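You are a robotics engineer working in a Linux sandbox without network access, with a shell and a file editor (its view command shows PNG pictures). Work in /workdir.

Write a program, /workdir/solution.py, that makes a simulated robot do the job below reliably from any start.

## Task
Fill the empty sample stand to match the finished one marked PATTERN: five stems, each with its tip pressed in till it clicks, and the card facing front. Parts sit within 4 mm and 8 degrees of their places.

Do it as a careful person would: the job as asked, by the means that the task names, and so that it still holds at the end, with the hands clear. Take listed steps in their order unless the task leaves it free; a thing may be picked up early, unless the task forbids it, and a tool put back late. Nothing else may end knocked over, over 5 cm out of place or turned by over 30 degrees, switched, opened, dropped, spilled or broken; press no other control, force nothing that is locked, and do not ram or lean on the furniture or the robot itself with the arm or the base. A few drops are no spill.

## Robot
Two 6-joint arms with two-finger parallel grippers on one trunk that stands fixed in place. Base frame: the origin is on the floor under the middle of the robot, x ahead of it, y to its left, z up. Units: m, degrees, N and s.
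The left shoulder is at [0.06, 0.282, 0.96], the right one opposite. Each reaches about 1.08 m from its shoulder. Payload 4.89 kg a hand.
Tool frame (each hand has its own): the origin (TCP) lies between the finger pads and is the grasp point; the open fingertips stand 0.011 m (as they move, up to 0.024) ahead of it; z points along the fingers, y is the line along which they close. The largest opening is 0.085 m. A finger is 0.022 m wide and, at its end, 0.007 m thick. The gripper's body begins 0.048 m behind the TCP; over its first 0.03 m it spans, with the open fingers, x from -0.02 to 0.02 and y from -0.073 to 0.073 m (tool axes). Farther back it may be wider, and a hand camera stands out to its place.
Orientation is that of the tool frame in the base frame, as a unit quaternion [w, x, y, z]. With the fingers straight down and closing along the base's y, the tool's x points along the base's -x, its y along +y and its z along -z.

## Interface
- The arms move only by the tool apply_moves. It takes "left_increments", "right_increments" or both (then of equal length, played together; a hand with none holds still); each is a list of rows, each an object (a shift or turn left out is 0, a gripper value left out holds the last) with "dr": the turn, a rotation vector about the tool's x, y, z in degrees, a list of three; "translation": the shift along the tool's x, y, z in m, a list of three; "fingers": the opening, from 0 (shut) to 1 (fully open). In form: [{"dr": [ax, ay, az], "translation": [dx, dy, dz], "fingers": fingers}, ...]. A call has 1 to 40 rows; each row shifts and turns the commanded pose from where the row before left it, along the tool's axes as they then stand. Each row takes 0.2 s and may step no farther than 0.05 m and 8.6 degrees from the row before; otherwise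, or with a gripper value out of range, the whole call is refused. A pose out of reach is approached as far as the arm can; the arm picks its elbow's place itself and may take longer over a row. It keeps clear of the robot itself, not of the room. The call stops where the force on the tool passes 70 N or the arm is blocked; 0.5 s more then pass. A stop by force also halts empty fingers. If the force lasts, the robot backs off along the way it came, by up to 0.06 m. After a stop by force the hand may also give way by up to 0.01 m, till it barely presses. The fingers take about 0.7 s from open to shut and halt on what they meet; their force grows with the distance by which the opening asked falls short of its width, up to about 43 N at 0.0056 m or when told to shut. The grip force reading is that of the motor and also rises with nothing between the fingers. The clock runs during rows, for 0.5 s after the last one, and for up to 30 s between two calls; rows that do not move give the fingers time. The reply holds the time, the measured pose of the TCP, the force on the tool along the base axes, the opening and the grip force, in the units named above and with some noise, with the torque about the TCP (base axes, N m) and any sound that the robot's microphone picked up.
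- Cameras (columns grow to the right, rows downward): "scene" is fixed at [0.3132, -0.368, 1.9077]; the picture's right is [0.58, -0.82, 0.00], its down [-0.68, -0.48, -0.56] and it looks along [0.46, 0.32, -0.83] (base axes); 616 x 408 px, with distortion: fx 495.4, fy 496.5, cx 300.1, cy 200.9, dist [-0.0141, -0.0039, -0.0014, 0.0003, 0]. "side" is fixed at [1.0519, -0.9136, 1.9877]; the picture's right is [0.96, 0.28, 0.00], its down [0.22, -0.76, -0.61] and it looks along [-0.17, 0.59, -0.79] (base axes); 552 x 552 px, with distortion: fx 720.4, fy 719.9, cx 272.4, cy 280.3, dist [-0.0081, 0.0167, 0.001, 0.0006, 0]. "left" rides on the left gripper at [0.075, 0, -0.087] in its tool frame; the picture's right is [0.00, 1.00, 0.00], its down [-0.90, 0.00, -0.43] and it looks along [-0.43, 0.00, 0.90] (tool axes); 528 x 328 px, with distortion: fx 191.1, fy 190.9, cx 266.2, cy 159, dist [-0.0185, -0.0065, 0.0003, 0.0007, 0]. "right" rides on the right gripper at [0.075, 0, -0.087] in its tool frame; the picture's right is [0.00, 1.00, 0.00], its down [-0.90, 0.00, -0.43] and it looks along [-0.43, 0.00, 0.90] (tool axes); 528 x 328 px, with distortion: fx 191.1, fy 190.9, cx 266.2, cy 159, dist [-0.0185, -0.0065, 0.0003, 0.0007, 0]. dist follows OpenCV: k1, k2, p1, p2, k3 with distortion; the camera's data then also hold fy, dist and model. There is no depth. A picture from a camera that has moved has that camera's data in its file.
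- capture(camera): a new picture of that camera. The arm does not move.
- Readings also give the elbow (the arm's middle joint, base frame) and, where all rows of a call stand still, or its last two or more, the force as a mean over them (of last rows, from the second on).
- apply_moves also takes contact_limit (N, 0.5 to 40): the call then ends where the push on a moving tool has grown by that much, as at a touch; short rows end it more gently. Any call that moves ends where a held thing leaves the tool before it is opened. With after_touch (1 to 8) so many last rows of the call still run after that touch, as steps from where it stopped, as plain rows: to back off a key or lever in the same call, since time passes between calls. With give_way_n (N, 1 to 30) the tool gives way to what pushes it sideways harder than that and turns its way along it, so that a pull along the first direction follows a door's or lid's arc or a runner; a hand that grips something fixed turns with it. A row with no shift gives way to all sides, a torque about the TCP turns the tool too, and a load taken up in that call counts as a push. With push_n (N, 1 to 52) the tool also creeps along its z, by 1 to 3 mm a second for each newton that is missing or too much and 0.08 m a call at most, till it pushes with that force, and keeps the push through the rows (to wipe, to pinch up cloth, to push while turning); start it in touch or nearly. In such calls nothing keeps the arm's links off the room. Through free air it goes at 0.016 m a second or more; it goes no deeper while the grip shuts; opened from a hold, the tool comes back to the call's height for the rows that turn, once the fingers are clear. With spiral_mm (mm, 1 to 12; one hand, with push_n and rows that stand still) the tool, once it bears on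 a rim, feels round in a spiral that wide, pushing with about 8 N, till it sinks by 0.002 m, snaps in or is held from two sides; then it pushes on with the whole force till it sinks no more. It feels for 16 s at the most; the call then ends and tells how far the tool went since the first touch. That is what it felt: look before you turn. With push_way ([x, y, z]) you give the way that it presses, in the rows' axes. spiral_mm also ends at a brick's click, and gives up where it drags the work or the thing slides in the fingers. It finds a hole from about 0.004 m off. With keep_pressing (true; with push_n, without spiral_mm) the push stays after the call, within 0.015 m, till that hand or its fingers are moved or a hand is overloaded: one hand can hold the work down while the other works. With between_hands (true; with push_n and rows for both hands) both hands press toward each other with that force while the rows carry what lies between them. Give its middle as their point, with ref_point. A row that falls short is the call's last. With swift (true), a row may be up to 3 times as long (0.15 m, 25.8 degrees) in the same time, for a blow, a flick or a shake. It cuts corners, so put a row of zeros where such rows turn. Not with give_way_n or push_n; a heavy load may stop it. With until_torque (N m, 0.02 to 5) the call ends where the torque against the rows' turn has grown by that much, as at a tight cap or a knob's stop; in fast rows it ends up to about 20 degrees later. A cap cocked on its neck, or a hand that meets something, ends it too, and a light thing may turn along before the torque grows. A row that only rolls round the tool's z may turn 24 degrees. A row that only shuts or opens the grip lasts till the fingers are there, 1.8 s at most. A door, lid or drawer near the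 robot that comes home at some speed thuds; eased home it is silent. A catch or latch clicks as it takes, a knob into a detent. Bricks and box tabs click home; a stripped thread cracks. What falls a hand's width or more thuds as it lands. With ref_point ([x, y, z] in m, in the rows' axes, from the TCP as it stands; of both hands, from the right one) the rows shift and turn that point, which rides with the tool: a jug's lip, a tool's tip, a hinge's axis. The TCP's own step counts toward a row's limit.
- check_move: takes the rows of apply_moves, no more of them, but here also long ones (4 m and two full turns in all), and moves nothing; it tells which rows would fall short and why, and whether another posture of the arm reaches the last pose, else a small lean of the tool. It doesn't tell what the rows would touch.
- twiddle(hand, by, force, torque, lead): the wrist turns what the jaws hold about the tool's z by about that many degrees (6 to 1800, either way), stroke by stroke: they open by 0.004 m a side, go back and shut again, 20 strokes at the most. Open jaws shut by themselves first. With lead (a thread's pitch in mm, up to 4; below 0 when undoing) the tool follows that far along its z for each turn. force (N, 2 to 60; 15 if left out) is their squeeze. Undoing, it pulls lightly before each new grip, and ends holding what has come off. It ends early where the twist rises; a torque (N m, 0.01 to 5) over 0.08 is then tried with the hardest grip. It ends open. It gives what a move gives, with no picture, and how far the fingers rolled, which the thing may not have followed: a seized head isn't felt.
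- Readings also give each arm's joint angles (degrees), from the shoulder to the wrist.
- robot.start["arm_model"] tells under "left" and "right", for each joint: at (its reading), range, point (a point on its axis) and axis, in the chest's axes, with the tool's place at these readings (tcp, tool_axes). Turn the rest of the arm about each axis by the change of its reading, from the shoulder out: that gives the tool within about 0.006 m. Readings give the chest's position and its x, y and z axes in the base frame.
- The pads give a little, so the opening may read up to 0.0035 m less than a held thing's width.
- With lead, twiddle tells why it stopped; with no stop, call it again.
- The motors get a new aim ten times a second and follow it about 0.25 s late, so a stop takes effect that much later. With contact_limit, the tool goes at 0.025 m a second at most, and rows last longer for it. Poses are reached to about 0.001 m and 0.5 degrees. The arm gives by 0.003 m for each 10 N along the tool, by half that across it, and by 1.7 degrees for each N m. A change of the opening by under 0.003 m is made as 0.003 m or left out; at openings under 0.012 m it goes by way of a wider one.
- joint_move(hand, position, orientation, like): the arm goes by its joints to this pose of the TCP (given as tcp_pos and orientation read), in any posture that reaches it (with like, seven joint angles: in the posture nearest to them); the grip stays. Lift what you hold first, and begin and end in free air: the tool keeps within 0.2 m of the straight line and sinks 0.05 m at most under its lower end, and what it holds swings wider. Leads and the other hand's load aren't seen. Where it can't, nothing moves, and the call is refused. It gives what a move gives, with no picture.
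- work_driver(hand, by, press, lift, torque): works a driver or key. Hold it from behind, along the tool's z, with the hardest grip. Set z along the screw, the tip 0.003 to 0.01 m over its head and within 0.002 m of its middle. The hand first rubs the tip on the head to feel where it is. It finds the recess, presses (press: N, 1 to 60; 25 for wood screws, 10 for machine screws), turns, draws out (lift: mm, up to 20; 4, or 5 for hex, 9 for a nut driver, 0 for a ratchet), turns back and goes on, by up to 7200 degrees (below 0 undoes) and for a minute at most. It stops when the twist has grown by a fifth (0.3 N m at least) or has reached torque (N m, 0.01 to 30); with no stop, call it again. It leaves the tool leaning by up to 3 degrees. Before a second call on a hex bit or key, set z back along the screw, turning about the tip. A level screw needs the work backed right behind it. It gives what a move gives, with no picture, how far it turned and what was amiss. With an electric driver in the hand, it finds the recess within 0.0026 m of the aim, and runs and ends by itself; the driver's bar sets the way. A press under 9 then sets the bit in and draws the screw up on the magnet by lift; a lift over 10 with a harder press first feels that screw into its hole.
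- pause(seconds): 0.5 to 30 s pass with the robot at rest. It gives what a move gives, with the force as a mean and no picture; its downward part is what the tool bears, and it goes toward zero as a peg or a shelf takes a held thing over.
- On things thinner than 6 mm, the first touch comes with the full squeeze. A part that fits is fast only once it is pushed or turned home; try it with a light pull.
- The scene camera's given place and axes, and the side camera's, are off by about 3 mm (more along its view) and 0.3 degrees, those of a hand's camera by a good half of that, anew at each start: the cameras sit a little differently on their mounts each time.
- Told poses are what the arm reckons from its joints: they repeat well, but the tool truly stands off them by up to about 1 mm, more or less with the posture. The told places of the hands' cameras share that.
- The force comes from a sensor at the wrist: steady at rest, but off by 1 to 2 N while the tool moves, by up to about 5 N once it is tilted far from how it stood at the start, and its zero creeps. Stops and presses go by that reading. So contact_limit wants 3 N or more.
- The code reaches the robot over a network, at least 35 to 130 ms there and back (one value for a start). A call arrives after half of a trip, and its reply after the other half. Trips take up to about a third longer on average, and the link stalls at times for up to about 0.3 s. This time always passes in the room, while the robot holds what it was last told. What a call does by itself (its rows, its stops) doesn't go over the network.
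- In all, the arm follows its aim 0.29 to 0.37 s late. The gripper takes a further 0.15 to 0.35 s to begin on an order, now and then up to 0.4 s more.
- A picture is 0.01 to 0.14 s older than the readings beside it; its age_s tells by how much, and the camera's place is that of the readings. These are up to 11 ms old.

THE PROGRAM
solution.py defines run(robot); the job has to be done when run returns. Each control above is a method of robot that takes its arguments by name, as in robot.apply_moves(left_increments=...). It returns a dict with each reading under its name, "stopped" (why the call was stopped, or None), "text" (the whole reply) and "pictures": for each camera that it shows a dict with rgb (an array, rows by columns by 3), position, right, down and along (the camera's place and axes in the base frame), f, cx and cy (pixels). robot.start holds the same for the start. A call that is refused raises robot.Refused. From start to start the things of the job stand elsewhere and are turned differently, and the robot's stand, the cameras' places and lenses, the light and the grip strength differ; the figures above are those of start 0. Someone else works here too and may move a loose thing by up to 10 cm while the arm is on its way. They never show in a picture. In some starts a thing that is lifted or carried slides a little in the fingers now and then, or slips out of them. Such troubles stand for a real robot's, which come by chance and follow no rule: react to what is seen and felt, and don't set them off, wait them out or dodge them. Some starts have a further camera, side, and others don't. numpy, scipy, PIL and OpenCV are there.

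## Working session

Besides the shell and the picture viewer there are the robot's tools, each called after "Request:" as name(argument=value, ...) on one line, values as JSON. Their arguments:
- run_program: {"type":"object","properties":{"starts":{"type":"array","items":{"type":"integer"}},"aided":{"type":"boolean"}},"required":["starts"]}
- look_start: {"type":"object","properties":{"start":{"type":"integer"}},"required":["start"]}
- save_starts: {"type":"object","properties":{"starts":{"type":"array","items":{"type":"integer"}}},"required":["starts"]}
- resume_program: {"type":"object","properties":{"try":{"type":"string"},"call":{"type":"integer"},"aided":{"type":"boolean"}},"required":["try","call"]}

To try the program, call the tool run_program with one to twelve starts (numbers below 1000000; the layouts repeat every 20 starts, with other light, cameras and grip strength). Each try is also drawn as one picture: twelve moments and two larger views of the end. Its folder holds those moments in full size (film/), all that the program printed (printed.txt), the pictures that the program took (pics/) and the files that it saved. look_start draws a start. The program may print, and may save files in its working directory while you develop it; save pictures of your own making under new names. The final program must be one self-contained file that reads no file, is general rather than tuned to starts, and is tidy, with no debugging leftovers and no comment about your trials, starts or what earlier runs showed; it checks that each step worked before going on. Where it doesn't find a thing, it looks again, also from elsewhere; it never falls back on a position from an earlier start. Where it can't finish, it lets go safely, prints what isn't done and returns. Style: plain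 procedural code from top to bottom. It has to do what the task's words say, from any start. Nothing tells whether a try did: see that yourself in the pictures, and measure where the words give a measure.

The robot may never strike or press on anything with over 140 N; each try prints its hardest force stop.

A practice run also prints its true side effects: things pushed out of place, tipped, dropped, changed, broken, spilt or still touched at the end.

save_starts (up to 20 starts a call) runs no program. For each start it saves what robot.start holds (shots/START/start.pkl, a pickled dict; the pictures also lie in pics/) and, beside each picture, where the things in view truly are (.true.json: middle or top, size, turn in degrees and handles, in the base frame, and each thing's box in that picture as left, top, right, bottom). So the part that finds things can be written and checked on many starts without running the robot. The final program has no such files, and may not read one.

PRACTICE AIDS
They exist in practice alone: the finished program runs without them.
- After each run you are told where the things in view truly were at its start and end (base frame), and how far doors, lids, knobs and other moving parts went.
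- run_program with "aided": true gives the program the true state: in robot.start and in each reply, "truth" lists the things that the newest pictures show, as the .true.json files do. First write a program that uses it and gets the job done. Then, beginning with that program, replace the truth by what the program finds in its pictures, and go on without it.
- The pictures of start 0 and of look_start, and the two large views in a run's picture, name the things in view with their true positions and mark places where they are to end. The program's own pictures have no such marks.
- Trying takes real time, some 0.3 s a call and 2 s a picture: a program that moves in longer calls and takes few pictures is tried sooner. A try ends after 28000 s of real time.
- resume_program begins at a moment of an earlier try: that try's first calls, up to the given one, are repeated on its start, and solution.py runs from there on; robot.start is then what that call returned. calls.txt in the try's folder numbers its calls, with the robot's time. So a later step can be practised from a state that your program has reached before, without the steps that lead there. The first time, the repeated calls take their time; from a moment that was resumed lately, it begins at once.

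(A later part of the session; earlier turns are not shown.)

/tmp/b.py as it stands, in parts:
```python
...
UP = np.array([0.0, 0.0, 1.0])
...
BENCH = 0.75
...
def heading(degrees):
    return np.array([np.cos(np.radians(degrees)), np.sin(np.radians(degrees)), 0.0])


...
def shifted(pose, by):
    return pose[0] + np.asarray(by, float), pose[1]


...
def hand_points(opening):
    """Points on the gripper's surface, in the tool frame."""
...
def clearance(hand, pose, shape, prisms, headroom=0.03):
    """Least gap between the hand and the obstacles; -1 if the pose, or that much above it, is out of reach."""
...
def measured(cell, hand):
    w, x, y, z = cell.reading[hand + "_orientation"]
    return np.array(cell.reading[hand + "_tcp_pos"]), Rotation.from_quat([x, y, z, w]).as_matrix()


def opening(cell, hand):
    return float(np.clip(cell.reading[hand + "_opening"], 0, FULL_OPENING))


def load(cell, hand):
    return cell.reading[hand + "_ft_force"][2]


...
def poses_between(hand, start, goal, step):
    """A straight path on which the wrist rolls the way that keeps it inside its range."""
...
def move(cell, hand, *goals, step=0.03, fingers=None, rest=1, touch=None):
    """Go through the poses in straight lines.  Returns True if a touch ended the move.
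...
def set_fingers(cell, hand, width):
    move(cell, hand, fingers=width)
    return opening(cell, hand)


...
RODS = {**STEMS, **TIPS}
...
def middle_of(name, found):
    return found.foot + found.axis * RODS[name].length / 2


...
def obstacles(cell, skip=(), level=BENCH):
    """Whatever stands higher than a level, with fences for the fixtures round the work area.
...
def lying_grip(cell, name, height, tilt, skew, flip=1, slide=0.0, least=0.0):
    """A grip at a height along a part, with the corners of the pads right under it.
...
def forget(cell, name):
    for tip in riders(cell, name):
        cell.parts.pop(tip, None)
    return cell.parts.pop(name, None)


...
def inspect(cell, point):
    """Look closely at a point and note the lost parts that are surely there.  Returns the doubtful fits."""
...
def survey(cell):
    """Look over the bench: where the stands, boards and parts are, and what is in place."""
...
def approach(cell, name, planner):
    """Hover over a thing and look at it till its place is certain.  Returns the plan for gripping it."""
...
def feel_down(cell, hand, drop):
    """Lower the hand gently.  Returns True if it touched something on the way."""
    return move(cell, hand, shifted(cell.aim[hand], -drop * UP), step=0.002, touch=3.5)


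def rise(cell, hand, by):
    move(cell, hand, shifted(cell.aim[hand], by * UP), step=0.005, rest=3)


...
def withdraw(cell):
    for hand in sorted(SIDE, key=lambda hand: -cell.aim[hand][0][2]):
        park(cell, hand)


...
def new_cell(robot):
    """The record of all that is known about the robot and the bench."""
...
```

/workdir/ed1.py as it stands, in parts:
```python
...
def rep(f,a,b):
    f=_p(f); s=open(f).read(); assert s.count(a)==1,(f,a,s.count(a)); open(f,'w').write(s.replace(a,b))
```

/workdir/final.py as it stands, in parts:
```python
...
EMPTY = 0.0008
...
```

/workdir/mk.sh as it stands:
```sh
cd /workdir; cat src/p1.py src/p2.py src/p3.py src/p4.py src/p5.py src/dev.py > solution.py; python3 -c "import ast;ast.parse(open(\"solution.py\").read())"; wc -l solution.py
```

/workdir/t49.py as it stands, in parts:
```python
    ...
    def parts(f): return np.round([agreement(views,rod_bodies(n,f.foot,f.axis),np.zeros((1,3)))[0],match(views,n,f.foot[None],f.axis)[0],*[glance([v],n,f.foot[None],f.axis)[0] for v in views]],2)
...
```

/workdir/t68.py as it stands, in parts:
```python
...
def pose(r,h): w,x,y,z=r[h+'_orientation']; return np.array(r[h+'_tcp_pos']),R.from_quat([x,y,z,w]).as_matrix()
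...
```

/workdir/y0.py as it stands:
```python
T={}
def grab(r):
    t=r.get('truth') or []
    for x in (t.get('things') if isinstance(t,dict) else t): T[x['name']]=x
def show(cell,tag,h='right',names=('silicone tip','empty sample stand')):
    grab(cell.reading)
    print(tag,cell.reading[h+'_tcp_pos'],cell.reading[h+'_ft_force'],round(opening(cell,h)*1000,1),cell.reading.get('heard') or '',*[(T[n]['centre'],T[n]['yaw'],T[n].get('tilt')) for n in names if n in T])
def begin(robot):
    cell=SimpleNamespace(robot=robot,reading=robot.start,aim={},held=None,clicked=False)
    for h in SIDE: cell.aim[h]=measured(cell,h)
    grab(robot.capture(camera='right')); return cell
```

```bash
cd /workdir && cat > y1.py <<'E'
def trial(cell,name,lift,shut,rng):
    skew,slide,flip=90+rng.uniform(-8,8),rng.choice([-0.0075,0.0075]),rng.choice([1,-1])
    def planner(cell,name):
        for fl in (flip,-flip):
            plan=lying_grip(cell,name,RODS[name].length/2,0,skew,fl,slide); plan.hand='right'
            if clearance('right',plan.pose,hand_points(plan.width),obstacles(cell,[name]))>0.002: return plan
    plan=approach(cell,name,planner); hand='right'
    if plan is None: print('no plan'); return False
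    found=cell.parts[name]; mid=middle_of(name,found)
    high=shifted(plan.pose,(cell.aim[hand][0][2]-plan.pose[0][2])*UP)
    move(cell,hand,high,fingers=plan.width,rest=3); free=load(cell,hand)
    down=poses_between(hand,high,shifted(plan.pose,0.008*UP),0.01)
    touched=move(cell,hand,*down,step=0.005,touch=6) or feel_down(cell,hand,0.012)
    z0=measured(cell,hand)[0][2]; rise(cell,hand,lift); z1=measured(cell,hand)[0][2]; f1=load(cell,hand)-free
    forget(cell,name); msg=''; w=w2=f2=0
    try:
        w=set_fingers(cell,hand,shut); f2=load(cell,hand)-free
        for s in (0.009,0.016): rise(cell,hand,s)
        move(cell,hand,shifted(cell.aim[hand],[0.02,0,0]),cell.aim[hand]); w2=opening(cell,hand)
        if cell.reading['right_gripper_force']<8: msg='EMPTY'
        feel_down(cell,hand,0.027); rise(cell,hand,0.001)
    except Setback as e: msg=str(e)[-110:-50]
    print('lift %.1f shut %.0f | t %d z %.4f %.4f f %.1f | w %.1f f %.1f w %.1f'%(lift*1000,shut*1000,touched,z0,z1,f1,w*1000,f2,w2*1000),msg)
    set_fingers(cell,hand,0.042); rise(cell,hand,0.03)
    fits=dict(inspect(cell,mid*[1,1,0]+BENCH*UP))
    if name not in cell.parts: withdraw(cell); survey(cell)
    if name in cell.parts and np.linalg.norm(middle_of(name,cell.parts[name])-mid)>0.012: print('   moved',(middle_of(name,cell.parts[name])-mid).round(3))
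    return name in cell.parts
def run(robot):
    cell=new_cell(robot); withdraw(cell); survey(cell); rng=np.random.default_rng(int(robot.start['pictures']['left']['rgb'].sum()))
    for lift,shut in [(-0.0005,0.025),(0,0.025),(-0.0005,0),(0,0)]*3+[(0.0012,0.025),(0.0012,0)]*2:
        try:
            if not trial(cell,'silicone tip',lift,shut,rng): print('lost'); break
        except Setback as e: print('setback',e); withdraw(cell); survey(cell)
        if 'silicone tip' not in cell.parts: break
    withdraw(cell)
E
cat /tmp/b.py y1.py > solution.py
```

```text
(no output)
```

Request:
run_program(starts=[310,316,314], aided=true)

```text
start 310: the program ran to its end; ended at 131 s after 48 calls; force stops 0; side effects: none; picture: runs/061_start310/film.png
truly, at the start (base frame, m): empty sample stand middle [0.699, -0.056, 0.765], turned -87.0 degrees; header card middle [0.757, -0.348, 0.808], turned -86.0 degrees; pink sample stem middle [0.617, 0.146, 0.784], turned -88.0 degrees; white sample stem middle [0.612, 0.284, 0.784], turned -88.0 degrees; blue sample stem middle [0.618, 0.099, 0.784], turned -88.0 degrees; gold sample stem middle [0.614, 0.238, 0.784], turned -88.0 degrees; green sample stem middle [0.615, 0.192, 0.784], turned -88.0 degrees; mascara brush middle [0.776, -0.121, 0.754], turned -123.0 degrees; silicone tip middle [0.709, -0.483, 0.756], turned -6.0 degrees; large flocked tip middle [0.685, -0.395, 0.774], turned -86.0 degrees; steel ball tip middle [0.682, -0.354, 0.771], turned -86.0 degrees; lip brush middle [0.769, -0.197, 0.754], turned -176.0 degrees; stem board middle [0.615, 0.192, 0.756], turned -88.0 degrees; pattern stand middle [0.739, 0.226, 0.803], turned -83.0 degrees; tip board middle [0.717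, -0.351, 0.765], turned -86.0 degrees; finished wand middle [0.897, -0.281, 0.763], turned 88.0 degrees
truly, at the end (base frame, m): empty sample stand middle [0.699, -0.056, 0.765], turned -87.0 degrees; header card middle [0.757, -0.348, 0.808], turned -86.0 degrees; pink sample stem middle [0.617, 0.146, 0.784], turned -88.0 degrees; white sample stem middle [0.612, 0.284, 0.784], turned -88.0 degrees; blue sample stem middle [0.618, 0.099, 0.784], turned -88.0 degrees; gold sample stem middle [0.614, 0.238, 0.784], turned -88.0 degrees; green sample stem middle [0.615, 0.192, 0.784], turned -88.0 degrees; mascara brush middle [0.776, -0.121, 0.754], turned -123.0 degrees; silicone tip middle [0.709, -0.483, 0.756], turned -6.0 degrees; large flocked tip middle [0.685, -0.395, 0.774], turned -86.0 degrees; steel ball tip middle [0.682, -0.354, 0.771], turned -86.0 degrees; lip brush middle [0.769, -0.197, 0.754], turned -176.0 degrees; tip tray middle [0.645, 0.569, 0.757], turned 0.0 degrees; flocked tip middle [0.684, 0.567, 0.757], turned -81.0 degrees; flocked tip middle [0.687, 0.558, 0.757], turned -75.0 degrees; flocked tip middle [0.689, 0.579, 0.757], turned -78.0 degrees
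truly, parts that move: right press trigger slides from 0 (shut) to 3 (open) mm: -0 at the start, -0 to -0 on the way, -0 at the end; staking pin slides from 0 (shut) to 6 (open) mm: -0 at the start, -0 to -0 on the way, -0 at the end
no plan
lost

start 316: the program ran to its end; ended at 791 s after 368 calls; force stops 0; side effects: none; picture: runs/061_start316/film.png
truly, at the start (base frame, m): empty sample stand middle [0.799, -0.066, 0.765], turned -72.0 degrees; header card middle [0.856, -0.33, 0.808], turned -90.0 degrees; pink sample stem middle [0.717, 0.143, 0.784], turned -74.0 degrees; white sample stem middle [0.679, 0.277, 0.784], turned -74.0 degrees; blue sample stem middle [0.73, 0.099, 0.784], turned -74.0 degrees; gold sample stem middle [0.692, 0.232, 0.784], turned -74.0 degrees; green sample stem middle [0.705, 0.188, 0.784], turned -74.0 degrees; mascara brush middle [0.667, -0.29, 0.754], turned 169.0 degrees; silicone tip middle [0.719, -0.471, 0.756], turned 75.0 degrees; large flocked tip middle [0.781, -0.372, 0.774], turned -90.0 degrees; steel ball tip middle [0.781, -0.33, 0.771], turned -90.0 degrees; lip brush middle [0.693, -0.142, 0.754], turned 88.0 degrees; stem board middle [0.705, 0.188, 0.756], turned -74.0 degrees; tip board middle [0.816, -0.33, 0.765], turned -90.0 degrees; pattern stand middle [0.84, 0.19, 0.803], turned -84.0 degrees; flocked tip middle [0.723, 0.546, 0.757], turned -97.0 degrees
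truly, at the end (base frame, m): empty sample stand middle [0.799, -0.066, 0.765], turned -72.0 degrees; header card middle [0.856, -0.33, 0.808], turned -90.0 degrees; pink sample stem middle [0.717, 0.143, 0.784], turned -74.0 degrees; white sample stem middle [0.679, 0.277, 0.784], turned -74.0 degrees; blue sample stem middle [0.73, 0.099, 0.784], turned -74.0 degrees; gold sample stem middle [0.692, 0.232, 0.784], turned -74.0 degrees; green sample stem middle [0.705, 0.188, 0.784], turned -74.0 degrees; mascara brush middle [0.667, -0.29, 0.754], turned 169.0 degrees; silicone tip middle [0.736, -0.456, 0.756], turned -89.0 degrees; large flocked tip middle [0.781, -0.372, 0.774], turned -90.0 degrees; steel ball tip middle [0.781, -0.33, 0.771], turned -90.0 degrees; lip brush middle [0.693, -0.142, 0.754], turned 88.0 degrees; flocked tip middle [0.723, 0.546, 0.757], turned -97.0 degrees; flocked tip middle [0.737, 0.553, 0.757], turned -111.0 degrees; tip tray middle [0.745, 0.569, 0.757], turned 0.0 degrees; mobile phone middle [0.75, 0.65, 0.754], turned -87.0 degrees
truly, parts that move: right press trigger slides from 0 (shut) to 3 (open) mm: -0 at the start, -0 to -0 on the way, -0 at the end; staking pin slides from 0 (shut) to 6 (open) mm: -0 at the start, -0 to -0 on the way, -0 at the end
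lift -0.5 shut 25 | t 1 z 0.7726 0.7725 f 2.7 | w 28.8 f 3.1 w 28.8 
lift 0.0 shut 25 | t 1 z 0.7726 0.7726 f -0.1 | w 28.8 f 2.2 w 28.8 
lift -0.5 shut 0 | t 1 z 0.7728 0.7727 f 2.7 | w 27.5 f 5.2 w 27.5 
lift 0.0 shut 0 | t 1 z 0.7727 0.7727 f 0.6 | w 27.9 f 2.5 w 27.5 
lift -0.5 shut 25 | t 1 z 0.7727 0.7727 f 0.2 | w 28.8 f 3.1 w 28.3 
lift 0.0 shut 25 | t 1 z 0.7728 0.7728 f 0.8 | w 28.8 f 2.7 w 28.8 
lift -0.5 shut 0 | t 1 z 0.7727 0.7727 f 0.1 | w 10.5 f 5.4 w 10.5 
   moved [ 0.022  0.009 -0.   ]
lift 0.0 shut 0 | t 1 z 0.7726 0.7726 f -0.2 | w 27.5 f 3.0 w 27.5 
lift -0.5 shut 25 | t 1 z 0.7729 0.7729 f 2.2 | w 28.3 f 2.3 w 28.3 
lift 0.0 shut 25 | t 1 z 0.7729 0.7729 f 0.7 | w 28.8 f 2.4 w 28.8 
lift -0.5 shut 0 | t 1 z 0.7727 0.7727 f 0.7 | w 27.9 f 5.0 w 27.9 
lift 0.0 shut 0 | t 1 z 0.7728 0.7728 f 0.4 | w 27.5 f 2.8 w 27.5 
lift 1.2 shut 25 | t 1 z 0.7726 0.7737 f 0.0 | w 28.8 f -0.1 w 28.8 
lift 1.2 shut 0 | t 1 z 0.7726 0.7738 f -0.2 | w 27.5 f 0.3 w 27.5 
lift 1.2 shut 25 | t 1 z 0.7728 0.7736 f -0.6 | w 28.8 f -0.1 w 28.8 
lift 1.2 shut 0 | t 1 z 0.7728 0.7739 f 1.1 | w 27.9 f 1.2 w 27.9

start 314: the program ran to its end; ended at 850 s after 369 calls; force stops 0; side effects: none; picture: runs/061_start314/film.png
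truly, at the start (base frame, m): empty sample stand middle [0.849, 0.088, 0.765], turned -78.0 degrees; header card middle [0.854, -0.173, 0.808], turned -99.0 degrees; pink sample stem middle [0.731, 0.299, 0.784], turned -90.0 degrees; white sample stem middle [0.731, 0.437, 0.784], turned -90.0 degrees; blue sample stem middle [0.731, 0.252, 0.784], turned -90.0 degrees; gold sample stem middle [0.731, 0.391, 0.784], turned -90.0 degrees; green sample stem middle [0.731, 0.345, 0.784], turned -90.0 degrees; mascara brush middle [0.694, -0.131, 0.754], turned 120.0 degrees; silicone tip middle [0.692, -0.326, 0.756], turned -19.0 degrees; large flocked tip middle [0.773, -0.202, 0.774], turned -99.0 degrees; steel ball tip middle [0.78, -0.161, 0.771], turned -99.0 degrees; lip brush middle [0.861, -0.343, 0.754], turned -120.0 degrees; stem board middle [0.731, 0.345, 0.756], turned -90.0 degrees; tip board middle [0.814, -0.167, 0.765], turned -99.0 degrees
truly, at the end (base frame, m): empty sample stand middle [0.849, 0.088, 0.765], turned -78.0 degrees; header card middle [0.854, -0.173, 0.808], turned -99.0 degrees; pink sample stem middle [0.731, 0.299, 0.784], turned -90.0 degrees; white sample stem middle [0.731, 0.437, 0.784], turned -90.0 degrees; blue sample stem middle [0.731, 0.252, 0.784], turned -90.0 degrees; gold sample stem middle [0.731, 0.391, 0.784], turned -90.0 degrees; green sample stem middle [0.731, 0.345, 0.784], turned -90.0 degrees; mascara brush middle [0.694, -0.131, 0.754], turned 120.0 degrees; silicone tip middle [0.699, -0.327, 0.765], turned -34.0 degrees; large flocked tip middle [0.773, -0.202, 0.774], turned -99.0 degrees; steel ball tip middle [0.78, -0.161, 0.771], turned -99.0 degrees; lip brush middle [0.861, -0.343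, 0.754], turned -120.0 degrees; stem board middle [0.731, 0.345, 0.756], turned -90.0 degrees; tip tray middle [0.745, 0.719, 0.757], turned 0.0 degrees
truly, parts that move: right press trigger slides from 0 (shut) to 3 (open) mm: -0 at the start, -0 to -0 on the way, -0 at the end; staking pin slides from 0 (shut) to 6 (open) mm: -0 at the start, -0 to -0 on the way, -0 at the end
lift -0.5 shut 25 | t 1 z 0.7725 0.7725 f 2.4 | w 28.8 f 4.5 w 28.8 
lift 0.0 shut 25 | t 1 z 0.7730 0.7730 f -0.3 | w 28.8 f 2.4 w 28.3 
lift -0.5 shut 0 | t 1 z 0.7728 0.7728 f 0.7 | w 28.0 f 5.1 w 28.0 
lift 0.0 shut 0 | t 1 z 0.7726 0.7726 f -0.2 | w 27.7 f 2.3 w 27.7 
lift -0.5 shut 25 | t 1 z 0.7729 0.7729 f 1.7 | w 28.8 f 5.5 w 28.8 
lift 0.0 shut 25 | t 1 z 0.7728 0.7728 f 0.7 | w 28.8 f 2.8 w 28.8 
lift -0.5 shut 0 | t 1 z 0.7728 0.7728 f -0.3 | w 28.0 f 3.9 w 28.0 
lift 0.0 shut 0 | t 1 z 0.7727 0.7727 f -0.1 | w 10.1 f 3.7 w 10.1 
lift -0.5 shut 25 | t 1 z 0.7944 0.7944 f 0.0 | w 24.9 f -0.6 w 24.9 EMPTY
lift 0.0 shut 25 | t 1 z 0.7929 0.7934 f -1.1 | w 24.9 f -0.8 w 24.9 EMPTY
lift -0.5 shut 0 | t 1 z 0.7960 0.7960 f 3.9 | w 6.4 f 5.0 w 2.5 
lift 0.0 shut 0 | t 1 z 0.7922 0.7925 f -0.9 | w 10.1 f -0.8 w 10.1 
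lift 1.2 shut 25 | t 1 z 0.7932 0.7945 f 0.4 | w 25.2 f 0.1 w 25.2 EMPTY
lift 1.2 shut 0 | t 1 z 0.7940 0.7963 f -0.6 | w 9.2 f -0.3 w 9.2 EMPTY
setback the right hand's move was cut short: stopped in row 3 (right hand): the held thing left the tool; the commanded pose is now the measured one
lift 1.2 shut 0 | t 1 z 0.7958 0.7969 f -0.2 | w 2.5 f 4.5 w 2.5
```

```bash
cd /workdir && cat > y1.py <<'E'
def run(robot):
    cell=begin(robot); h='right'; show(cell,'start')
    set_fingers(cell,h,0.025); show(cell,'f %s'%(cell.reading['right_gripper_force']))
    try:
        for s in (0.009,0.016): rise(cell,h,s); show(cell,'up f %s'%cell.reading['right_gripper_force'])
        move(cell,h,shifted(cell.aim[h],-0.05*heading(10))); show(cell,'out')
    except Setback as e: print(e); show(cell,'end')
E
cat /tmp/b.py y0.py y1.py > solution.py
```

```text
(no output)
```

Request:
resume_program(try="057_start1033", call=244, aided=true)

```text
start 1033: the program ran to its end; ended at 526 s after 5 calls; force stops 0; side effects: none; picture: runs/062_start1033/film.png
truly, at the start (base frame, m): empty sample stand middle [0.803, -0.083, 0.765], turned -79.0 degrees; header card middle [0.806, -0.38, 0.808], turned -90.0 degrees; pink sample stem middle [0.667, 0.096, 0.784], turned -93.0 degrees; white sample stem middle [0.675, 0.234, 0.784], turned -93.0 degrees; blue sample stem middle [0.665, 0.05, 0.784], turned -93.0 degrees; gold sample stem middle [0.672, 0.188, 0.784], turned -93.0 degrees; green sample stem middle [0.67, 0.142, 0.784], turned -93.0 degrees; mascara brush middle [0.609, -0.273, 0.754], turned 154.0 degrees; silicone tip middle [0.646, -0.533, 0.756], turned -129.0 degrees; large flocked tip middle [0.731, -0.422, 0.774], turned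 -90.0 degrees; steel ball tip middle [0.731, -0.38, 0.771], turned -90.0 degrees; lip brush middle [0.698, -0.523, 0.754], turned -40.0 degrees; stem board middle [0.67, 0.142, 0.756], turned -93.0 degrees; pattern stand middle [0.793, 0.171, 0.803], turned -99.0 degrees; tip board middle [0.766, -0.38, 0.765], turned -90.0 degrees; flocked tip middle [0.654, 0.507, 0.757], turned -71.0 degrees
truly, at the end (base frame, m): empty sample stand middle [0.804, -0.085, 0.765], turned -80.0 degrees; header card middle [0.806, -0.38, 0.808], turned -90.0 degrees; pink sample stem middle [0.776, -0.005, 0.785], turned -125.0 degrees; white sample stem middle [0.784, -0.047, 0.785], turned -97.0 degrees; blue sample stem middle [0.791, -0.088, 0.785], turned -98.0 degrees; gold sample stem middle [0.797, -0.129, 0.785], turned -97.0 degrees; green sample stem middle [0.804, -0.171, 0.785], turned -98.0 degrees; mascara brush middle [0.776, -0.005, 0.824], turned -150.0 degrees; silicone tip middle [0.75, -0.032, 0.756], turned 161.0 degrees; large flocked tip middle [0.731, -0.422, 0.774], turned -90.0 degrees; steel ball tip middle [0.731, -0.38, 0.771], turned -90.0 degrees; lip brush middle [0.698, -0.523, 0.754], turned -40.0 degrees; stem board middle [0.67, 0.142, 0.756], turned -93.0 degrees; right press trigger middle [0.898, -0.027, 0.785], slid to -0.0 (shut 0.0, open 0.003); pattern stand middle [0.793, 0.171, 0.803], turned -99.0 degrees; staking pin middle [0.935, 0.039, 0.796], slid to -0.0 (shut 0.0, open 0.006)
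truly, parts that move: right press trigger slides from 0 (shut) to 3 (open) mm: -0 at the start, -0 to -0 on the way, -0 at the end; staking pin slides from 0 (shut) to 6 (open) mm: -0 at the start, -0 to -0 on the way, -0 at the end
start [0.7418, -0.0347, 0.7737] [-0.1, 0.0, 0.4] 38.2  ([0.75, -0.032, 0.756], 161.0, 103) ([0.804, -0.085, 0.765], -80.0, 0)
f 1.3 [0.7416, -0.034, 0.7747] [-0.6, 1.0, 2.8] 25.2  ([0.75, -0.032, 0.759], 135.0, 123) ([0.804, -0.085, 0.765], -80.0, 0)
up f 0.1 [0.7417, -0.0345, 0.7827] [-0.3, 0.0, -0.4] 24.8  ([0.75, -0.031, 0.758], 141.0, 117) ([0.804, -0.085, 0.765], -80.0, 0)
up f 0.1 [0.7419, -0.0345, 0.7988] [-0.1, 0.4, -0.3] 24.8  ([0.75, -0.032, 0.756], 161.0, 103) ([0.804, -0.085, 0.765], -80.0, 0)
out [0.6921, -0.0437, 0.7985] [0.1, -0.2, 0.1] 24.8  ([0.75, -0.032, 0.756], 161.0, 103) ([0.804, -0.085, 0.765], -80.0, 0)
```

Request:
resume_program(try="057_start1033", call=243, aided=true)

```text
start 1033: the program ran to its end; ended at 524 s after 5 calls; force stops 0; side effects: head silicone is still touched; picture: runs/063_start1033/film.png
truly, at the start (base frame, m): empty sample stand middle [0.803, -0.083, 0.765], turned -79.0 degrees; header card middle [0.806, -0.38, 0.808], turned -90.0 degrees; pink sample stem middle [0.667, 0.096, 0.784], turned -93.0 degrees; white sample stem middle [0.675, 0.234, 0.784], turned -93.0 degrees; blue sample stem middle [0.665, 0.05, 0.784], turned -93.0 degrees; gold sample stem middle [0.672, 0.188, 0.784], turned -93.0 degrees; green sample stem middle [0.67, 0.142, 0.784], turned -93.0 degrees; mascara brush middle [0.609, -0.273, 0.754], turned 154.0 degrees; silicone tip middle [0.646, -0.533, 0.756], turned -129.0 degrees; large flocked tip middle [0.731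, -0.422, 0.774], turned -90.0 degrees; steel ball tip middle [0.731, -0.38, 0.771], turned -90.0 degrees; lip brush middle [0.698, -0.523, 0.754], turned -40.0 degrees; stem board middle [0.67, 0.142, 0.756], turned -93.0 degrees; pattern stand middle [0.793, 0.171, 0.803], turned -99.0 degrees; tip board middle [0.766, -0.38, 0.765], turned -90.0 degrees; flocked tip middle [0.654, 0.507, 0.757], turned -71.0 degrees
truly, at the end (base frame, m): empty sample stand middle [0.804, -0.085, 0.765], turned -80.0 degrees; header card middle [0.806, -0.38, 0.808], turned -90.0 degrees; pink sample stem middle [0.776, -0.005, 0.785], turned -125.0 degrees; white sample stem middle [0.784, -0.047, 0.785], turned -97.0 degrees; blue sample stem middle [0.791, -0.088, 0.785], turned -98.0 degrees; gold sample stem middle [0.797, -0.129, 0.785], turned -97.0 degrees; green sample stem middle [0.804, -0.171, 0.785], turned -98.0 degrees; mascara brush middle [0.776, -0.005, 0.824], turned -150.0 degrees; silicone tip middle [0.701, -0.041, 0.779], turned 162.0 degrees; large flocked tip middle [0.731, -0.422, 0.774], turned -90.0 degrees; steel ball tip middle [0.731, -0.38, 0.771], turned -90.0 degrees; lip brush middle [0.698, -0.523, 0.754], turned -40.0 degrees; stem board middle [0.67, 0.142, 0.756], turned -93.0 degrees; right press trigger middle [0.898, -0.027, 0.785], slid to -0.0 (shut 0.0, open 0.003); pattern stand middle [0.793, 0.171, 0.803], turned -99.0 degrees; staking pin middle [0.935, 0.039, 0.796], slid to -0.0 (shut 0.0, open 0.006)
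truly, parts that move: right press trigger slides from 0 (shut) to 3 (open) mm: -0 at the start, -0 to -0 on the way, -0 at the end; staking pin slides from 0 (shut) to 6 (open) mm: -0 at the start, -0 to -0 on the way, -0 at the end
start [0.7416, -0.0348, 0.7727] [-0.1, -0.2, 0.9] 38.2  ([0.75, -0.032, 0.756], 161.0, 103) ([0.804, -0.085, 0.765], -80.0, 0)
f 11.6 [0.7417, -0.0348, 0.7735] [0.0, -0.5, 2.3] 29.2  ([0.75, -0.033, 0.755], 162.0, 102) ([0.804, -0.085, 0.765], -80.0, 0)
up f 11.7 [0.7414, -0.0349, 0.7813] [-0.1, 0.0, 0.0] 29.2  ([0.749, -0.033, 0.763], 162.0, 102) ([0.804, -0.085, 0.765], -80.0, 0)
up f 12.0 [0.7415, -0.0348, 0.7974] [-0.7, -0.1, 0.0] 29.2  ([0.75, -0.033, 0.779], 162.0, 102) ([0.804, -0.085, 0.765], -80.0, 0)
out [0.6926, -0.0429, 0.7975] [0.1, 0.3, -0.2] 29.2  ([0.701, -0.041, 0.779], 162.0, 102) ([0.804, -0.085, 0.765], -80.0, 0)
```

```bash
cd /workdir && cp -r src src_old13 && grep -n 'EMPTY' src/p*.py && sed -n '/^def grasp/,/^def pick/p' src/p5.py && grep -n 'cell.held = \|held=' src/*.py && cat ed1.py fin.py
```

```text
src/p1.py:119:EMPTY = 0.0008
src/p1.py:277:        if cell.held and opening(cell, cell.held.hand) < EMPTY:
src/p5.py:303:    if not EMPTY < width < plan.width - 0.005:
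def grasp(cell, name, plan):
    """Go down round a thing and shut the fingers.  Returns the force reading of the free hand."""
    hand = plan.hand
    high = shifted(plan.pose, (cell.aim[hand][0][2] - plan.pose[0][2]) * UP)
    move(cell, hand, within_reach(hand, high), fingers=plan.width, rest=3)
    free = load(cell, hand)
    down = [within_reach(hand, pose) for pose in poses_between(hand, high, shifted(plan.pose, 0.008 * UP), 0.01)]
    touched = move(cell, hand, *down, step=0.005, touch=6) or feel_down(cell, hand, 0.008 + 0.004 * plan.endwise)
    short = measured(cell, hand)[0][2] - plan.pose[0][2]
    note("pick", name, hand, touched, short * 1000)
    found = forget(cell, name)
    cell.pressed.discard(name)
    if touched or plan.endwise:
        rise(cell, hand, 0.0012 if touched else 0.0035)
    width = set_fingers(cell, hand, 0) if short < 0.003 else 0
    note("width", width * 1000)
    if not EMPTY < width < plan.width - 0.005:
        cell.misses += [middle_of(name, found)] if found else []
        set_fingers(cell, hand, plan.width)
        raise Setback(f"the fingers did not get hold of the {name}")
    cell.held = SimpleNamespace(name=name, hand=hand, grip=plan.grip, planned=plan.grip)
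    return free


def pick(cell, name, plan):
src/c3.py:3:    cell = SimpleNamespace(robot=robot, reading=robot.start, aim={}, mounts={}, lens_shift={}, white={}, held=None,
src/dev.py:24:        s.r=r; s.Refused=r.Refused; s.log=[]; s.truth={}; s.held=None; s.dropped=[]; s.rng=np.random.default_rng(int(r.start["pictures"]["left"]["rgb"].sum())); s.start=s.strip(r.start); s.log.append(('start',{},r.start))
src/dev.py:32:        held=sys._getframe(2).f_locals['cell'].held; key=[a for a in k if a.endswith('increments')][0]
src/dev.py:34:            s.held=held; s.wait=-1
src/p1.py:278:            name, cell.held = cell.held.name, None
src/p5.py:307:    cell.held = SimpleNamespace(name=name, hand=hand, grip=plan.grip, planned=plan.grip)
src/p5.py:330:    hand, cell.held = cell.held.hand, None
src/p5.py:706:        held=None, pressed=set(), clicked=False,    # the thing in the hand, the tips that have clicked
import re
def _p(f): return f'/workdir/src/{f}.py' if '.' not in f else f
def sub(f,a,b,new):
    f=_p(f); s=open(f).read(); i=s.index(a); j=s.index(b,i) if b else len(s); open(f,'w').write(s[:i]+new+s[j:])
def rep(f,a,b):
    f=_p(f); s=open(f).read(); assert s.count(a)==1,(f,a,s.count(a)); open(f,'w').write(s.replace(a,b))
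# builds the final solution.py: the pieces without their note()/draw() statements
import ast,re
src=''.join(open(f'src/p{i}.py').read() for i in range(1,6)); L=src.split('\n'); drop=set()
def dev(n): return isinstance(n,ast.Expr) and isinstance(n.value,ast.Call) and getattr(n.value.func,'id','') in('note','draw')
for n in ast.walk(ast.parse(src)):
    if dev(n): drop|=set(range(n.lineno-1,n.end_lineno))
out='\n'.join(l for i,l in enumerate(L) if i not in drop)
out=re.sub(r'\n{2,}(# -----)',r'\n\n\n\1',out).rstrip()+'\n'
t=ast.parse(out); open('final.py','w').write(out)
for i,l in enumerate(out.split('\n'),1):
    if len(l)>120 or l!=l.rstrip(): print('LONG',i,len(l),l.strip()[:60])
names={n.id for n in ast.walk(t) if isinstance(n,ast.Name) and isinstance(n.ctx,ast.Load)}
for f in t.body:
    if isinstance(f,ast.FunctionDef):
        if f.name not in names and f.name!='run': print('unused function',f.name)
        ld={n.id for n in ast.walk(f) if isinstance(n,ast.Name) and isinstance(n.ctx,ast.Load)}
        st={n.id for n in ast.walk(f) if isinstance(n,ast.Name) and isinstance(n.ctx,ast.Store)}|{a.arg for n in ast.walk(f) if isinstance(n,ast.arguments) for a in n.args}
        if st-ld-{'_'}: print('unused in',f.name,st-ld-{'_'})
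    elif isinstance(f,ast.Assign):
        for n in ast.walk(f.targets[0]):
            if isinstance(n,ast.Name) and n.id not in names: print('unused const',n.id)
print(len(out.split('\n')),'lines')
```

```bash
cd /workdir && python3 - <<'E'
from ed1 import *
rep('p5','''    """Go down round a thing and shut the fingers.  Returns the force reading of the free hand."""
    hand = plan.hand
''','''    """Go down round a thing and shut the fingers.  Returns the force reading of the free hand.

    For a grip by the ends, the fingertips stay on the ground so as not to ride over a point, and
    they shut only a little under the part's length, since a harder squeeze may flip it."""
    hand, shut = plan.hand, plan.width - 0.013 if plan.endwise else 0
''')
rep('p5','''    if touched or plan.endwise:
        rise(cell, hand, 0.0012 if touched else 0.0035)
    width = set_fingers(cell, hand, 0) if short < 0.003 else 0
''','''    if touched != plan.endwise:
        rise(cell, hand, 0.0012 if touched else 0.0035)
    width = set_fingers(cell, hand, shut) if short < 0.003 else 0
''')
rep('p5','if not EMPTY < width < plan.width - 0.005:','if not shut + EMPTY < width < plan.width - 0.005:')
rep('p5','hand=hand, grip=plan.grip, planned=plan.grip)','hand=hand, shut=shut, grip=plan.grip, planned=plan.grip)')
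rep('p1','opening(cell, cell.held.hand) < EMPTY:','opening(cell, cell.held.hand) < cell.held.shut + EMPTY:')
E
grep -n 'endwise' src/p*.py | cut -c1-170; python3 fin.py; diff final_v2.py final.py; sed -i 's/^WALL=0;/WALL=0.45;/' src/dev.py; sh mk.sh
```

```text
src/p4.py:94:def gripping(pose, grip, width, endwise=False):
src/p4.py:96:    return SimpleNamespace(pose=pose, grip=grip, width=width, endwise=endwise, hand=None, handy=True)
src/p4.py:119:    azimuth, endwise = bearing(found.axis) + 90 - 90 * flip, abs(skew) > 50
src/p4.py:123:    corner = [np.sign(flip * tilt) * (0.011 - slide) if tilt else slide, 0, finger_end(thick if endwise else 0)]
src/p4.py:125:    shut = axes if endwise else tool(azimuth, flip * tilt)
src/p4.py:128:    return gripping((floor - axes @ corner, axes), grip, round(max(thick + 0.008, least), 3), endwise)
src/p4.py:259:                best.hand, best.handy = hand, room > 0.002 and not plan.endwise
src/p5.py:292:    hand, shut = plan.hand, plan.width - 0.013 if plan.endwise else 0
src/p5.py:297:    touched = move(cell, hand, *down, step=0.005, touch=6) or feel_down(cell, hand, 0.008 + 0.004 * plan.endwise)
src/p5.py:302:    if touched != plan.endwise:
2143 lines
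278c278
<         if cell.held and opening(cell, cell.held.hand) < EMPTY:
---
>         if cell.held and opening(cell, cell.held.hand) < cell.held.shut + EMPTY:
1703,1704c1703,1707
<     """Go down round a thing and shut the fingers.  Returns the force reading of the free hand."""
<     hand = plan.hand
---
>     """Go down round a thing and shut the fingers.  Returns the force reading of the free hand.
> 
>     For a grip by the ends, the fingertips stay on the ground so as not to ride over a point, and
>     they shut only a little under the part's length, since a harder squeeze may flip it."""
>     hand, shut = plan.hand, plan.width - 0.013 if plan.endwise else 0
1713c1716
<     if touched or plan.endwise:
---
>     if touched != plan.endwise:
1715,1716c1718,1719
<     width = set_fingers(cell, hand, 0) if short < 0.003 else 0
<     if not EMPTY < width < plan.width - 0.005:
---
>     width = set_fingers(cell, hand, shut) if short < 0.003 else 0
>     if not shut + EMPTY < width < plan.width - 0.005:
1720c1723
<     cell.held = SimpleNamespace(name=name, hand=hand, grip=plan.grip, planned=plan.grip)
---
>     cell.held = SimpleNamespace(name=name, hand=hand, shut=shut, grip=plan.grip, planned=plan.grip)
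2260 solution.py
```

Request:
run_program(starts=[317,313,318,319,315,312], aided=true)

```text
start 317: the program ran to its end; ended at 1396 s after 630 calls; force stops 0; side effects: none; picture: runs/064_start317/film.png
truly, at the start (base frame, m): empty sample stand middle [0.849, 0.047, 0.765], turned -77.0 degrees; header card middle [0.853, -0.234, 0.808], turned -87.0 degrees; pink sample stem middle [0.719, 0.252, 0.784], turned -88.0 degrees; white sample stem middle [0.714, 0.39, 0.784], turned -88.0 degrees; blue sample stem middle [0.721, 0.206, 0.784], turned -88.0 degrees; gold sample stem middle [0.716, 0.344, 0.784], turned -88.0 degrees; green sample stem middle [0.718, 0.298, 0.784], turned -88.0 degrees; mascara brush middle [0.724, 0.086, 0.754], turned -144.0 degrees; silicone tip middle [0.799, -0.361, 0.756], turned -86.0 degrees; large flocked tip middle [0.78, -0.28, 0.774], turned -87.0 degrees; steel ball tip middle [0.778, -0.238, 0.771], turned -87.0 degrees; lip brush middle [0.697, -0.227, 0.754], turned -151.0 degrees; stem board middle [0.718, 0.298, 0.756], turned -88.0 degrees; tip board middle [0.813, -0.236, 0.765], turned -87.0 degrees; pattern stand middle [0.854, 0.334, 0.803], turned -87.0 degrees; flocked tip middle [0.704, 0.657, 0.757], turned -71.0 degrees
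truly, at the end (base frame, m): empty sample stand middle [0.854, 0.048, 0.765], turned -75.0 degrees; header card middle [0.878, 0.056, 0.813], turned -75.0 degrees; pink sample stem middle [0.817, 0.126, 0.785], turned -118.0 degrees; white sample stem middle [0.829, 0.085, 0.785], turned -87.0 degrees; blue sample stem middle [0.84, 0.044, 0.785], turned -87.0 degrees; gold sample stem middle [0.851, 0.004, 0.785], turned -89.0 degrees; green sample stem middle [0.862, -0.037, 0.785], turned -89.0 degrees; mascara brush middle [0.817, 0.126, 0.824], turned -93.0 degrees; silicone tip middle [0.829, 0.085, 0.821], turned -19.0 degrees; large flocked tip middle [0.84, 0.044, 0.822], turned -143.0 degrees; steel ball tip middle [0.851, 0.004, 0.819], turned -26.0 degrees; lip brush middle [0.862, -0.037, 0.824], turned 68.0 degrees; flocked tip middle [0.704, 0.657, 0.757], turned -71.0 degrees; flocked tip middle [0.714, 0.679, 0.757], turned -67.0 degrees; flocked tip middle [0.731, 0.673, 0.757], turned -70.0 degrees; stem board middle [0.718, 0.298, 0.756], turned -88.0 degrees
truly, parts that move: right press trigger slides from 0 (shut) to 3 (open) mm: -0 at the start, -0 to -0 on the way, -0 at the end; staking pin slides from 0 (shut) to 6 (open) mm: -0 at the start, -0 to -0 on the way, -0 at the end
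Setback: WALL mascara brush
Setback: WALL silicone tip
Setback: WALL flocked tip
Setback: WALL lip brush
The stand matches the pattern.

start 313: the program ran to its end; ended at 2757 s after 1100 calls; force stops 0; side effects: none; picture: runs/064_start313/film.png
truly, at the start (base frame, m): empty sample stand middle [0.803, -0.083, 0.765], turned -79.0 degrees; header card middle [0.806, -0.38, 0.808], turned -90.0 degrees; pink sample stem middle [0.667, 0.096, 0.784], turned -93.0 degrees; white sample stem middle [0.675, 0.234, 0.784], turned -93.0 degrees; blue sample stem middle [0.665, 0.05, 0.784], turned -93.0 degrees; gold sample stem middle [0.672, 0.188, 0.784], turned -93.0 degrees; green sample stem middle [0.67, 0.142, 0.784], turned -93.0 degrees; mascara brush middle [0.609, -0.273, 0.754], turned 154.0 degrees; silicone tip middle [0.646, -0.533, 0.756], turned -129.0 degrees; large flocked tip middle [0.731, -0.422, 0.774], turned -90.0 degrees; steel ball tip middle [0.731, -0.38, 0.771], turned -90.0 degrees; lip brush middle [0.698, -0.523, 0.754], turned -40.0 degrees; stem board middle [0.67, 0.142, 0.756], turned -93.0 degrees; pattern stand middle [0.793, 0.171, 0.803], turned -99.0 degrees; tip board middle [0.766, -0.38, 0.765], turned -90.0 degrees
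truly, at the end (base frame, m): empty sample stand middle [0.818, -0.081, 0.765], turned -79.0 degrees; header card middle [0.84, -0.077, 0.813], turned -79.0 degrees; pink sample stem middle [0.789, -0.001, 0.785], turned -124.0 degrees; white sample stem middle [0.797, -0.043, 0.785], turned -95.0 degrees; blue sample stem middle [0.804, -0.084, 0.785], turned -96.0 degrees; gold sample stem middle [0.812, -0.125, 0.785], turned -98.0 degrees; green sample stem middle [0.82, -0.166, 0.785], turned -94.0 degrees; mascara brush middle [0.789, -0.001, 0.824], turned -98.0 degrees; silicone tip middle [0.797, -0.043, 0.821], turned -100.0 degrees; large flocked tip middle [0.804, -0.084, 0.822], turned 33.0 degrees; steel ball tip middle [0.783, -0.135, 0.754], turned -120.0 degrees; lip brush middle [0.787, -0.155, 0.754], turned -149.0 degrees; finished wand middle [0.947, -0.331, 0.763], turned 88.0 degrees; tip board middle [0.766, -0.38, 0.765], turned -90.0 degrees; finished wand middle [0.947, -0.364, 0.763], turned 92.0 degrees; finished wand middle [0.947, -0.397, 0.763], turned 96.0 degrees
truly, parts that move: right press trigger slides from 0 (shut) to 3 (open) mm: -0 at the start, -0 to -0 on the way, -0 at the end; staking pin slides from 0 (shut) to 6 (open) mm: -0 at the start, -0 to -0 on the way, -0 at the end; right press air lever turns from 90 (shut) to 0 (open) degrees: 0 at the start, 0 to 0 on the way, 0 at the end
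Setback: WALL mascara brush
Setback: the fingers did not get hold of the mascara brush
Setback: WALL flocked tip
Setback: WALL steel ball tip
Setback: the fingers did not get hold of the steel ball tip
Setback: WALL lip brush
Setback: the fingers did not get hold of the steel ball tip
Setback: the fingers did not get hold of the lip brush
Setback: the fingers did not get hold of the steel ball tip
Setback: the fingers did not get hold of the lip brush
Setback: the fingers did not get hold of the lip brush

start 318: the program ran to its end; ended at 1505 s after 655 calls; force stops 0; side effects: none; picture: runs/064_start318/film.png
truly, at the start (base frame, m): empty sample stand middle [0.853, -0.114, 0.765], turned -103.0 degrees; header card middle [0.902, -0.37, 0.808], turned -90.0 degrees; pink sample stem middle [0.763, 0.098, 0.784], turned -92.0 degrees; white sample stem middle [0.768, 0.236, 0.784], turned -92.0 degrees; blue sample stem middle [0.761, 0.052, 0.784], turned -92.0 degrees; gold sample stem middle [0.766, 0.19, 0.784], turned -92.0 degrees; green sample stem middle [0.764, 0.144, 0.784], turned -92.0 degrees; mascara brush middle [0.948, -0.347, 0.754], turned 167.0 degrees; silicone tip middle [0.778, -0.442, 0.756], turned -90.0 degrees; large flocked tip middle [0.827, -0.413, 0.774], turned -90.0 degrees; lip brush middle [0.765, -0.086, 0.754], turned -28.0 degrees; tip board middle [0.862, -0.37, 0.765], turned -90.0 degrees; stem board middle [0.764, 0.144, 0.756], turned -92.0 degrees
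truly, at the end (base frame, m): empty sample stand middle [0.854, -0.114, 0.765], turned -106.0 degrees; header card middle [0.875, -0.12, 0.813], turned -106.0 degrees; pink sample stem middle [0.864, -0.03, 0.785], turned -151.0 degrees; white sample stem middle [0.852, -0.07, 0.785], turned -121.0 degrees; blue sample stem middle [0.84, -0.111, 0.785], turned -121.0 degrees; gold sample stem middle [0.829, -0.151, 0.785], turned -139.0 degrees; green sample stem middle [0.817, -0.192, 0.785], turned -123.0 degrees; mascara brush middle [0.806, -0.137, 0.754], turned -20.0 degrees; silicone tip middle [0.852, -0.07, 0.821], turned -128.0 degrees; large flocked tip middle [0.84, -0.111, 0.822], turned -36.0 degrees; steel ball tip middle [0.829, -0.151, 0.819], turned -60.0 degrees; lip brush middle [0.817, -0.191, 0.824], turned -128.0 degrees; tip tray middle [0.795, 0.519, 0.757], turned 0.0 degrees; mobile phone middle [0.8, 0.6, 0.754], turned -87.0 degrees; flocked tip middle [0.819, 0.53, 0.757], turned 152.0 degrees
truly, parts that move: right press trigger slides from 0 (shut) to 3 (open) mm: -0 at the start, -0 to -0 on the way, -0 at the end; staking pin slides from 0 (shut) to 6 (open) mm: -0 at the start, -0 to -0 on the way, -0 at the end
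Setback: WALL mascara brush
Setback: the fingers did not get hold of the mascara brush
Setback: the fingers did not get hold of the mascara brush
Not done: mascara brush

start 319: the program ran to its end; ended at 1678 s after 760 calls; force stops 0; side effects: none; picture: runs/064_start319/film.png
truly, at the start (base frame, m): empty sample stand middle [0.791, -0.074, 0.765], turned -96.0 degrees; header card middle [0.798, -0.325, 0.808], turned -92.0 degrees; pink sample stem middle [0.666, 0.129, 0.784], turned -79.0 degrees; white sample stem middle [0.64, 0.265, 0.784], turned -79.0 degrees; blue sample stem middle [0.674, 0.084, 0.784], turned -79.0 degrees; gold sample stem middle [0.649, 0.22, 0.784], turned -79.0 degrees; green sample stem middle [0.657, 0.175, 0.784], turned -79.0 degrees; mascara brush middle [0.662, -0.251, 0.754], turned -143.0 degrees; silicone tip middle [0.72, -0.407, 0.773], turned -92.0 degrees; large flocked tip middle [0.722, -0.365, 0.774], turned -92.0 degrees; steel ball tip middle [0.723, -0.323, 0.771], turned -92.0 degrees; lip brush middle [0.844, -0.238, 0.754], turned -6.0 degrees; stem board middle [0.657, 0.175, 0.756], turned -79.0 degrees; pattern stand middle [0.803, 0.216, 0.803], turned -84.0 degrees; tip board middle [0.758, -0.324, 0.765], turned -92.0 degrees; flocked tip middle [0.654, 0.557, 0.757], turned -71.0 degrees
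truly, at the end (base frame, m): empty sample stand middle [0.799, -0.068, 0.765], turned -110.0 degrees; header card middle [0.82, -0.077, 0.813], turned -110.0 degrees; pink sample stem middle [0.815, 0.015, 0.785], turned -141.0 degrees; white sample stem middle [0.8, -0.024, 0.785], turned -113.0 degrees; blue sample stem middle [0.786, -0.063, 0.785], turned -69.0 degrees; gold sample stem middle [0.771, -0.103, 0.785], turned -116.0 degrees; green sample stem middle [0.757, -0.142, 0.785], turned -41.0 degrees; mascara brush middle [0.815, 0.015, 0.824], turned 137.0 degrees; silicone tip middle [0.8, -0.024, 0.821], turned 47.0 degrees; large flocked tip middle [0.786, -0.063, 0.822], turned -67.0 degrees; steel ball tip middle [0.771, -0.103, 0.819], turned 45.0 degrees; lip brush middle [0.757, -0.142, 0.824], turned -178.0 degrees; flocked tip middle [0.654, 0.557, 0.757], turned -71.0 degrees; flocked tip middle [0.664, 0.579, 0.757], turned -67.0 degrees; flocked tip middle [0.681, 0.573, 0.757], turned -70.0 degrees; tip tray middle [0.695, 0.569, 0.757], turned 0.0 degrees
truly, parts that move: right press trigger slides from 0 (shut) to 3 (open) mm: -0 at the start, -0 to -0 on the way, -0 at the end; staking pin slides from 0 (shut) to 6 (open) mm: -0 at the start, -0 to -0 on the way, -0 at the end
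Setback: WALL mascara brush
Setback: WALL silicone tip
Setback: the fingers did not get hold of the silicone tip
Setback: WALL steel ball tip
The stand matches the pattern.

start 315: the program ran to its end; ended at 879 s after 432 calls; force stops 0; side effects: none; picture: runs/064_start315/film.png
truly, at the start (base frame, m): empty sample stand middle [0.683, -0.082, 0.765], turned -100.0 degrees; header card middle [0.706, -0.33, 0.808], turned -90.0 degrees; pink sample stem middle [0.581, 0.149, 0.784], turned -90.0 degrees; white sample stem middle [0.581, 0.287, 0.784], turned -90.0 degrees; blue sample stem middle [0.581, 0.102, 0.784], turned -90.0 degrees; gold sample stem middle [0.581, 0.241, 0.784], turned -90.0 degrees; green sample stem middle [0.581, 0.195, 0.784], turned -90.0 degrees; mascara brush middle [0.509, -0.166, 0.754], turned 164.0 degrees; silicone tip middle [0.584, -0.5, 0.756], turned 88.0 degrees; large flocked tip middle [0.631, -0.372, 0.774], turned -90.0 degrees; steel ball tip middle [0.631, -0.33, 0.771], turned -90.0 degrees; lip brush middle [0.569, -0.349, 0.754], turned -154.0 degrees; tip board middle [0.666, -0.33, 0.765], turned -90.0 degrees; stem board middle [0.581, 0.195, 0.756], turned -90.0 degrees; pattern stand middle [0.673, 0.184, 0.803], turned -90.0 degrees; finished wand middle [0.847, -0.281, 0.763], turned 88.0 degrees
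truly, at the end (base frame, m): empty sample stand middle [0.683, -0.082, 0.765], turned -100.0 degrees; header card middle [0.705, -0.086, 0.813], turned -100.0 degrees; pink sample stem middle [0.684, 0.004, 0.785], turned -115.0 degrees; white sample stem middle [0.677, -0.038, 0.785], turned -115.0 degrees; blue sample stem middle [0.669, -0.08, 0.785], turned -114.0 degrees; gold sample stem middle [0.662, -0.12, 0.785], turned -115.0 degrees; green sample stem middle [0.654, -0.162, 0.785], turned -115.0 degrees; mascara brush middle [0.684, 0.004, 0.824], turned -120.0 degrees; silicone tip middle [0.677, -0.038, 0.821], turned -177.0 degrees; large flocked tip middle [0.669, -0.08, 0.822], turned -55.0 degrees; steel ball tip middle [0.662, -0.12, 0.819], turned -55.0 degrees; lip brush middle [0.654, -0.162, 0.824], turned -167.0 degrees; tip tray middle [0.595, 0.569, 0.757], turned 0.0 degrees; flocked tip middle [0.596, 0.588, 0.757], turned 109.0 degrees; flocked tip middle [0.619, 0.58, 0.757], turned 152.0 degrees; mobile phone middle [0.6, 0.65, 0.754], turned -87.0 degrees
truly, parts that move: right press trigger slides from 0 (shut) to 3 (open) mm: -0 at the start, -0 to -0 on the way, -0 at the end; staking pin slides from 0 (shut) to 6 (open) mm: -0 at the start, -0 to -0 on the way, -0 at the end
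Setback: WALL silicone tip
The stand matches the pattern.

start 312: the program ran to its end; ended at 1727 s after 841 calls; force stops 0; side effects: none; picture: runs/064_start312/film.png
truly, at the start (base frame, m): empty sample stand middle [0.768, -0.098, 0.765], turned -97.0 degrees; header card middle [0.801, -0.341, 0.808], turned -83.0 degrees; pink sample stem middle [0.64, 0.172, 0.784], turned -113.0 degrees; white sample stem middle [0.695, 0.299, 0.784], turned -113.0 degrees; blue sample stem middle [0.622, 0.13, 0.784], turned -113.0 degrees; gold sample stem middle [0.677, 0.257, 0.784], turned -113.0 degrees; green sample stem middle [0.659, 0.214, 0.784], turned -113.0 degrees; mascara brush middle [0.704, 0.073, 0.754], turned 113.0 degrees; silicone tip middle [0.737, -0.434, 0.773], turned -83.0 degrees; large flocked tip middle [0.732, -0.392, 0.774], turned -83.0 degrees; steel ball tip middle [0.727, -0.35, 0.771], turned -83.0 degrees; lip brush middle [0.671, -0.101, 0.754], turned -127.0 degrees; stem board middle [0.659, 0.214, 0.756], turned -113.0 degrees; tip board middle [0.761, -0.346, 0.765], turned -83.0 degrees; pattern stand middle [0.809, 0.176, 0.803], turned -91.0 degrees; finished wand middle [0.947, -0.281, 0.763], turned 88.0 degrees
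truly, at the end (base frame, m): empty sample stand middle [0.776, -0.099, 0.765], turned -94.0 degrees; header card middle [0.798, -0.101, 0.813], turned -94.0 degrees; pink sample stem middle [0.768, -0.015, 0.785], turned -162.0 degrees; white sample stem middle [0.765, -0.056, 0.785], turned -132.0 degrees; blue sample stem middle [0.762, -0.099, 0.785], turned -132.0 degrees; gold sample stem middle [0.759, -0.14, 0.785], turned -135.0 degrees; green sample stem middle [0.757, -0.183, 0.785], turned -134.0 degrees; mascara brush middle [0.768, -0.015, 0.824], turned 151.0 degrees; silicone tip middle [0.765, -0.056, 0.821], turned -79.0 degrees; large flocked tip middle [0.762, -0.099, 0.822], turned -70.0 degrees; steel ball tip middle [0.759, -0.14, 0.819], turned 153.0 degrees; lip brush middle [0.757, -0.183, 0.824], turned -72.0 degrees; tip tray middle [0.695, 0.569, 0.757], turned 0.0 degrees; mobile phone middle [0.7, 0.65, 0.754], turned -87.0 degrees; tip board middle [0.762, -0.346, 0.765], turned -83.0 degrees; stem board middle [0.659, 0.214, 0.756], turned -113.0 degrees
truly, parts that move: right press trigger slides from 0 (shut) to 3 (open) mm: -0 at the start, -0 to -0 on the way, -0 at the end; staking pin slides from 0 (shut) to 6 (open) mm: -0 at the start, -0 to -0 on the way, -0 at the end
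Setback: WALL silicone tip
Setback: WALL flocked tip
Setback: WALL steel ball tip
Setback: WALL lip brush
Setback: the steel ball tip is no longer where it was
The stand matches the pattern.
```

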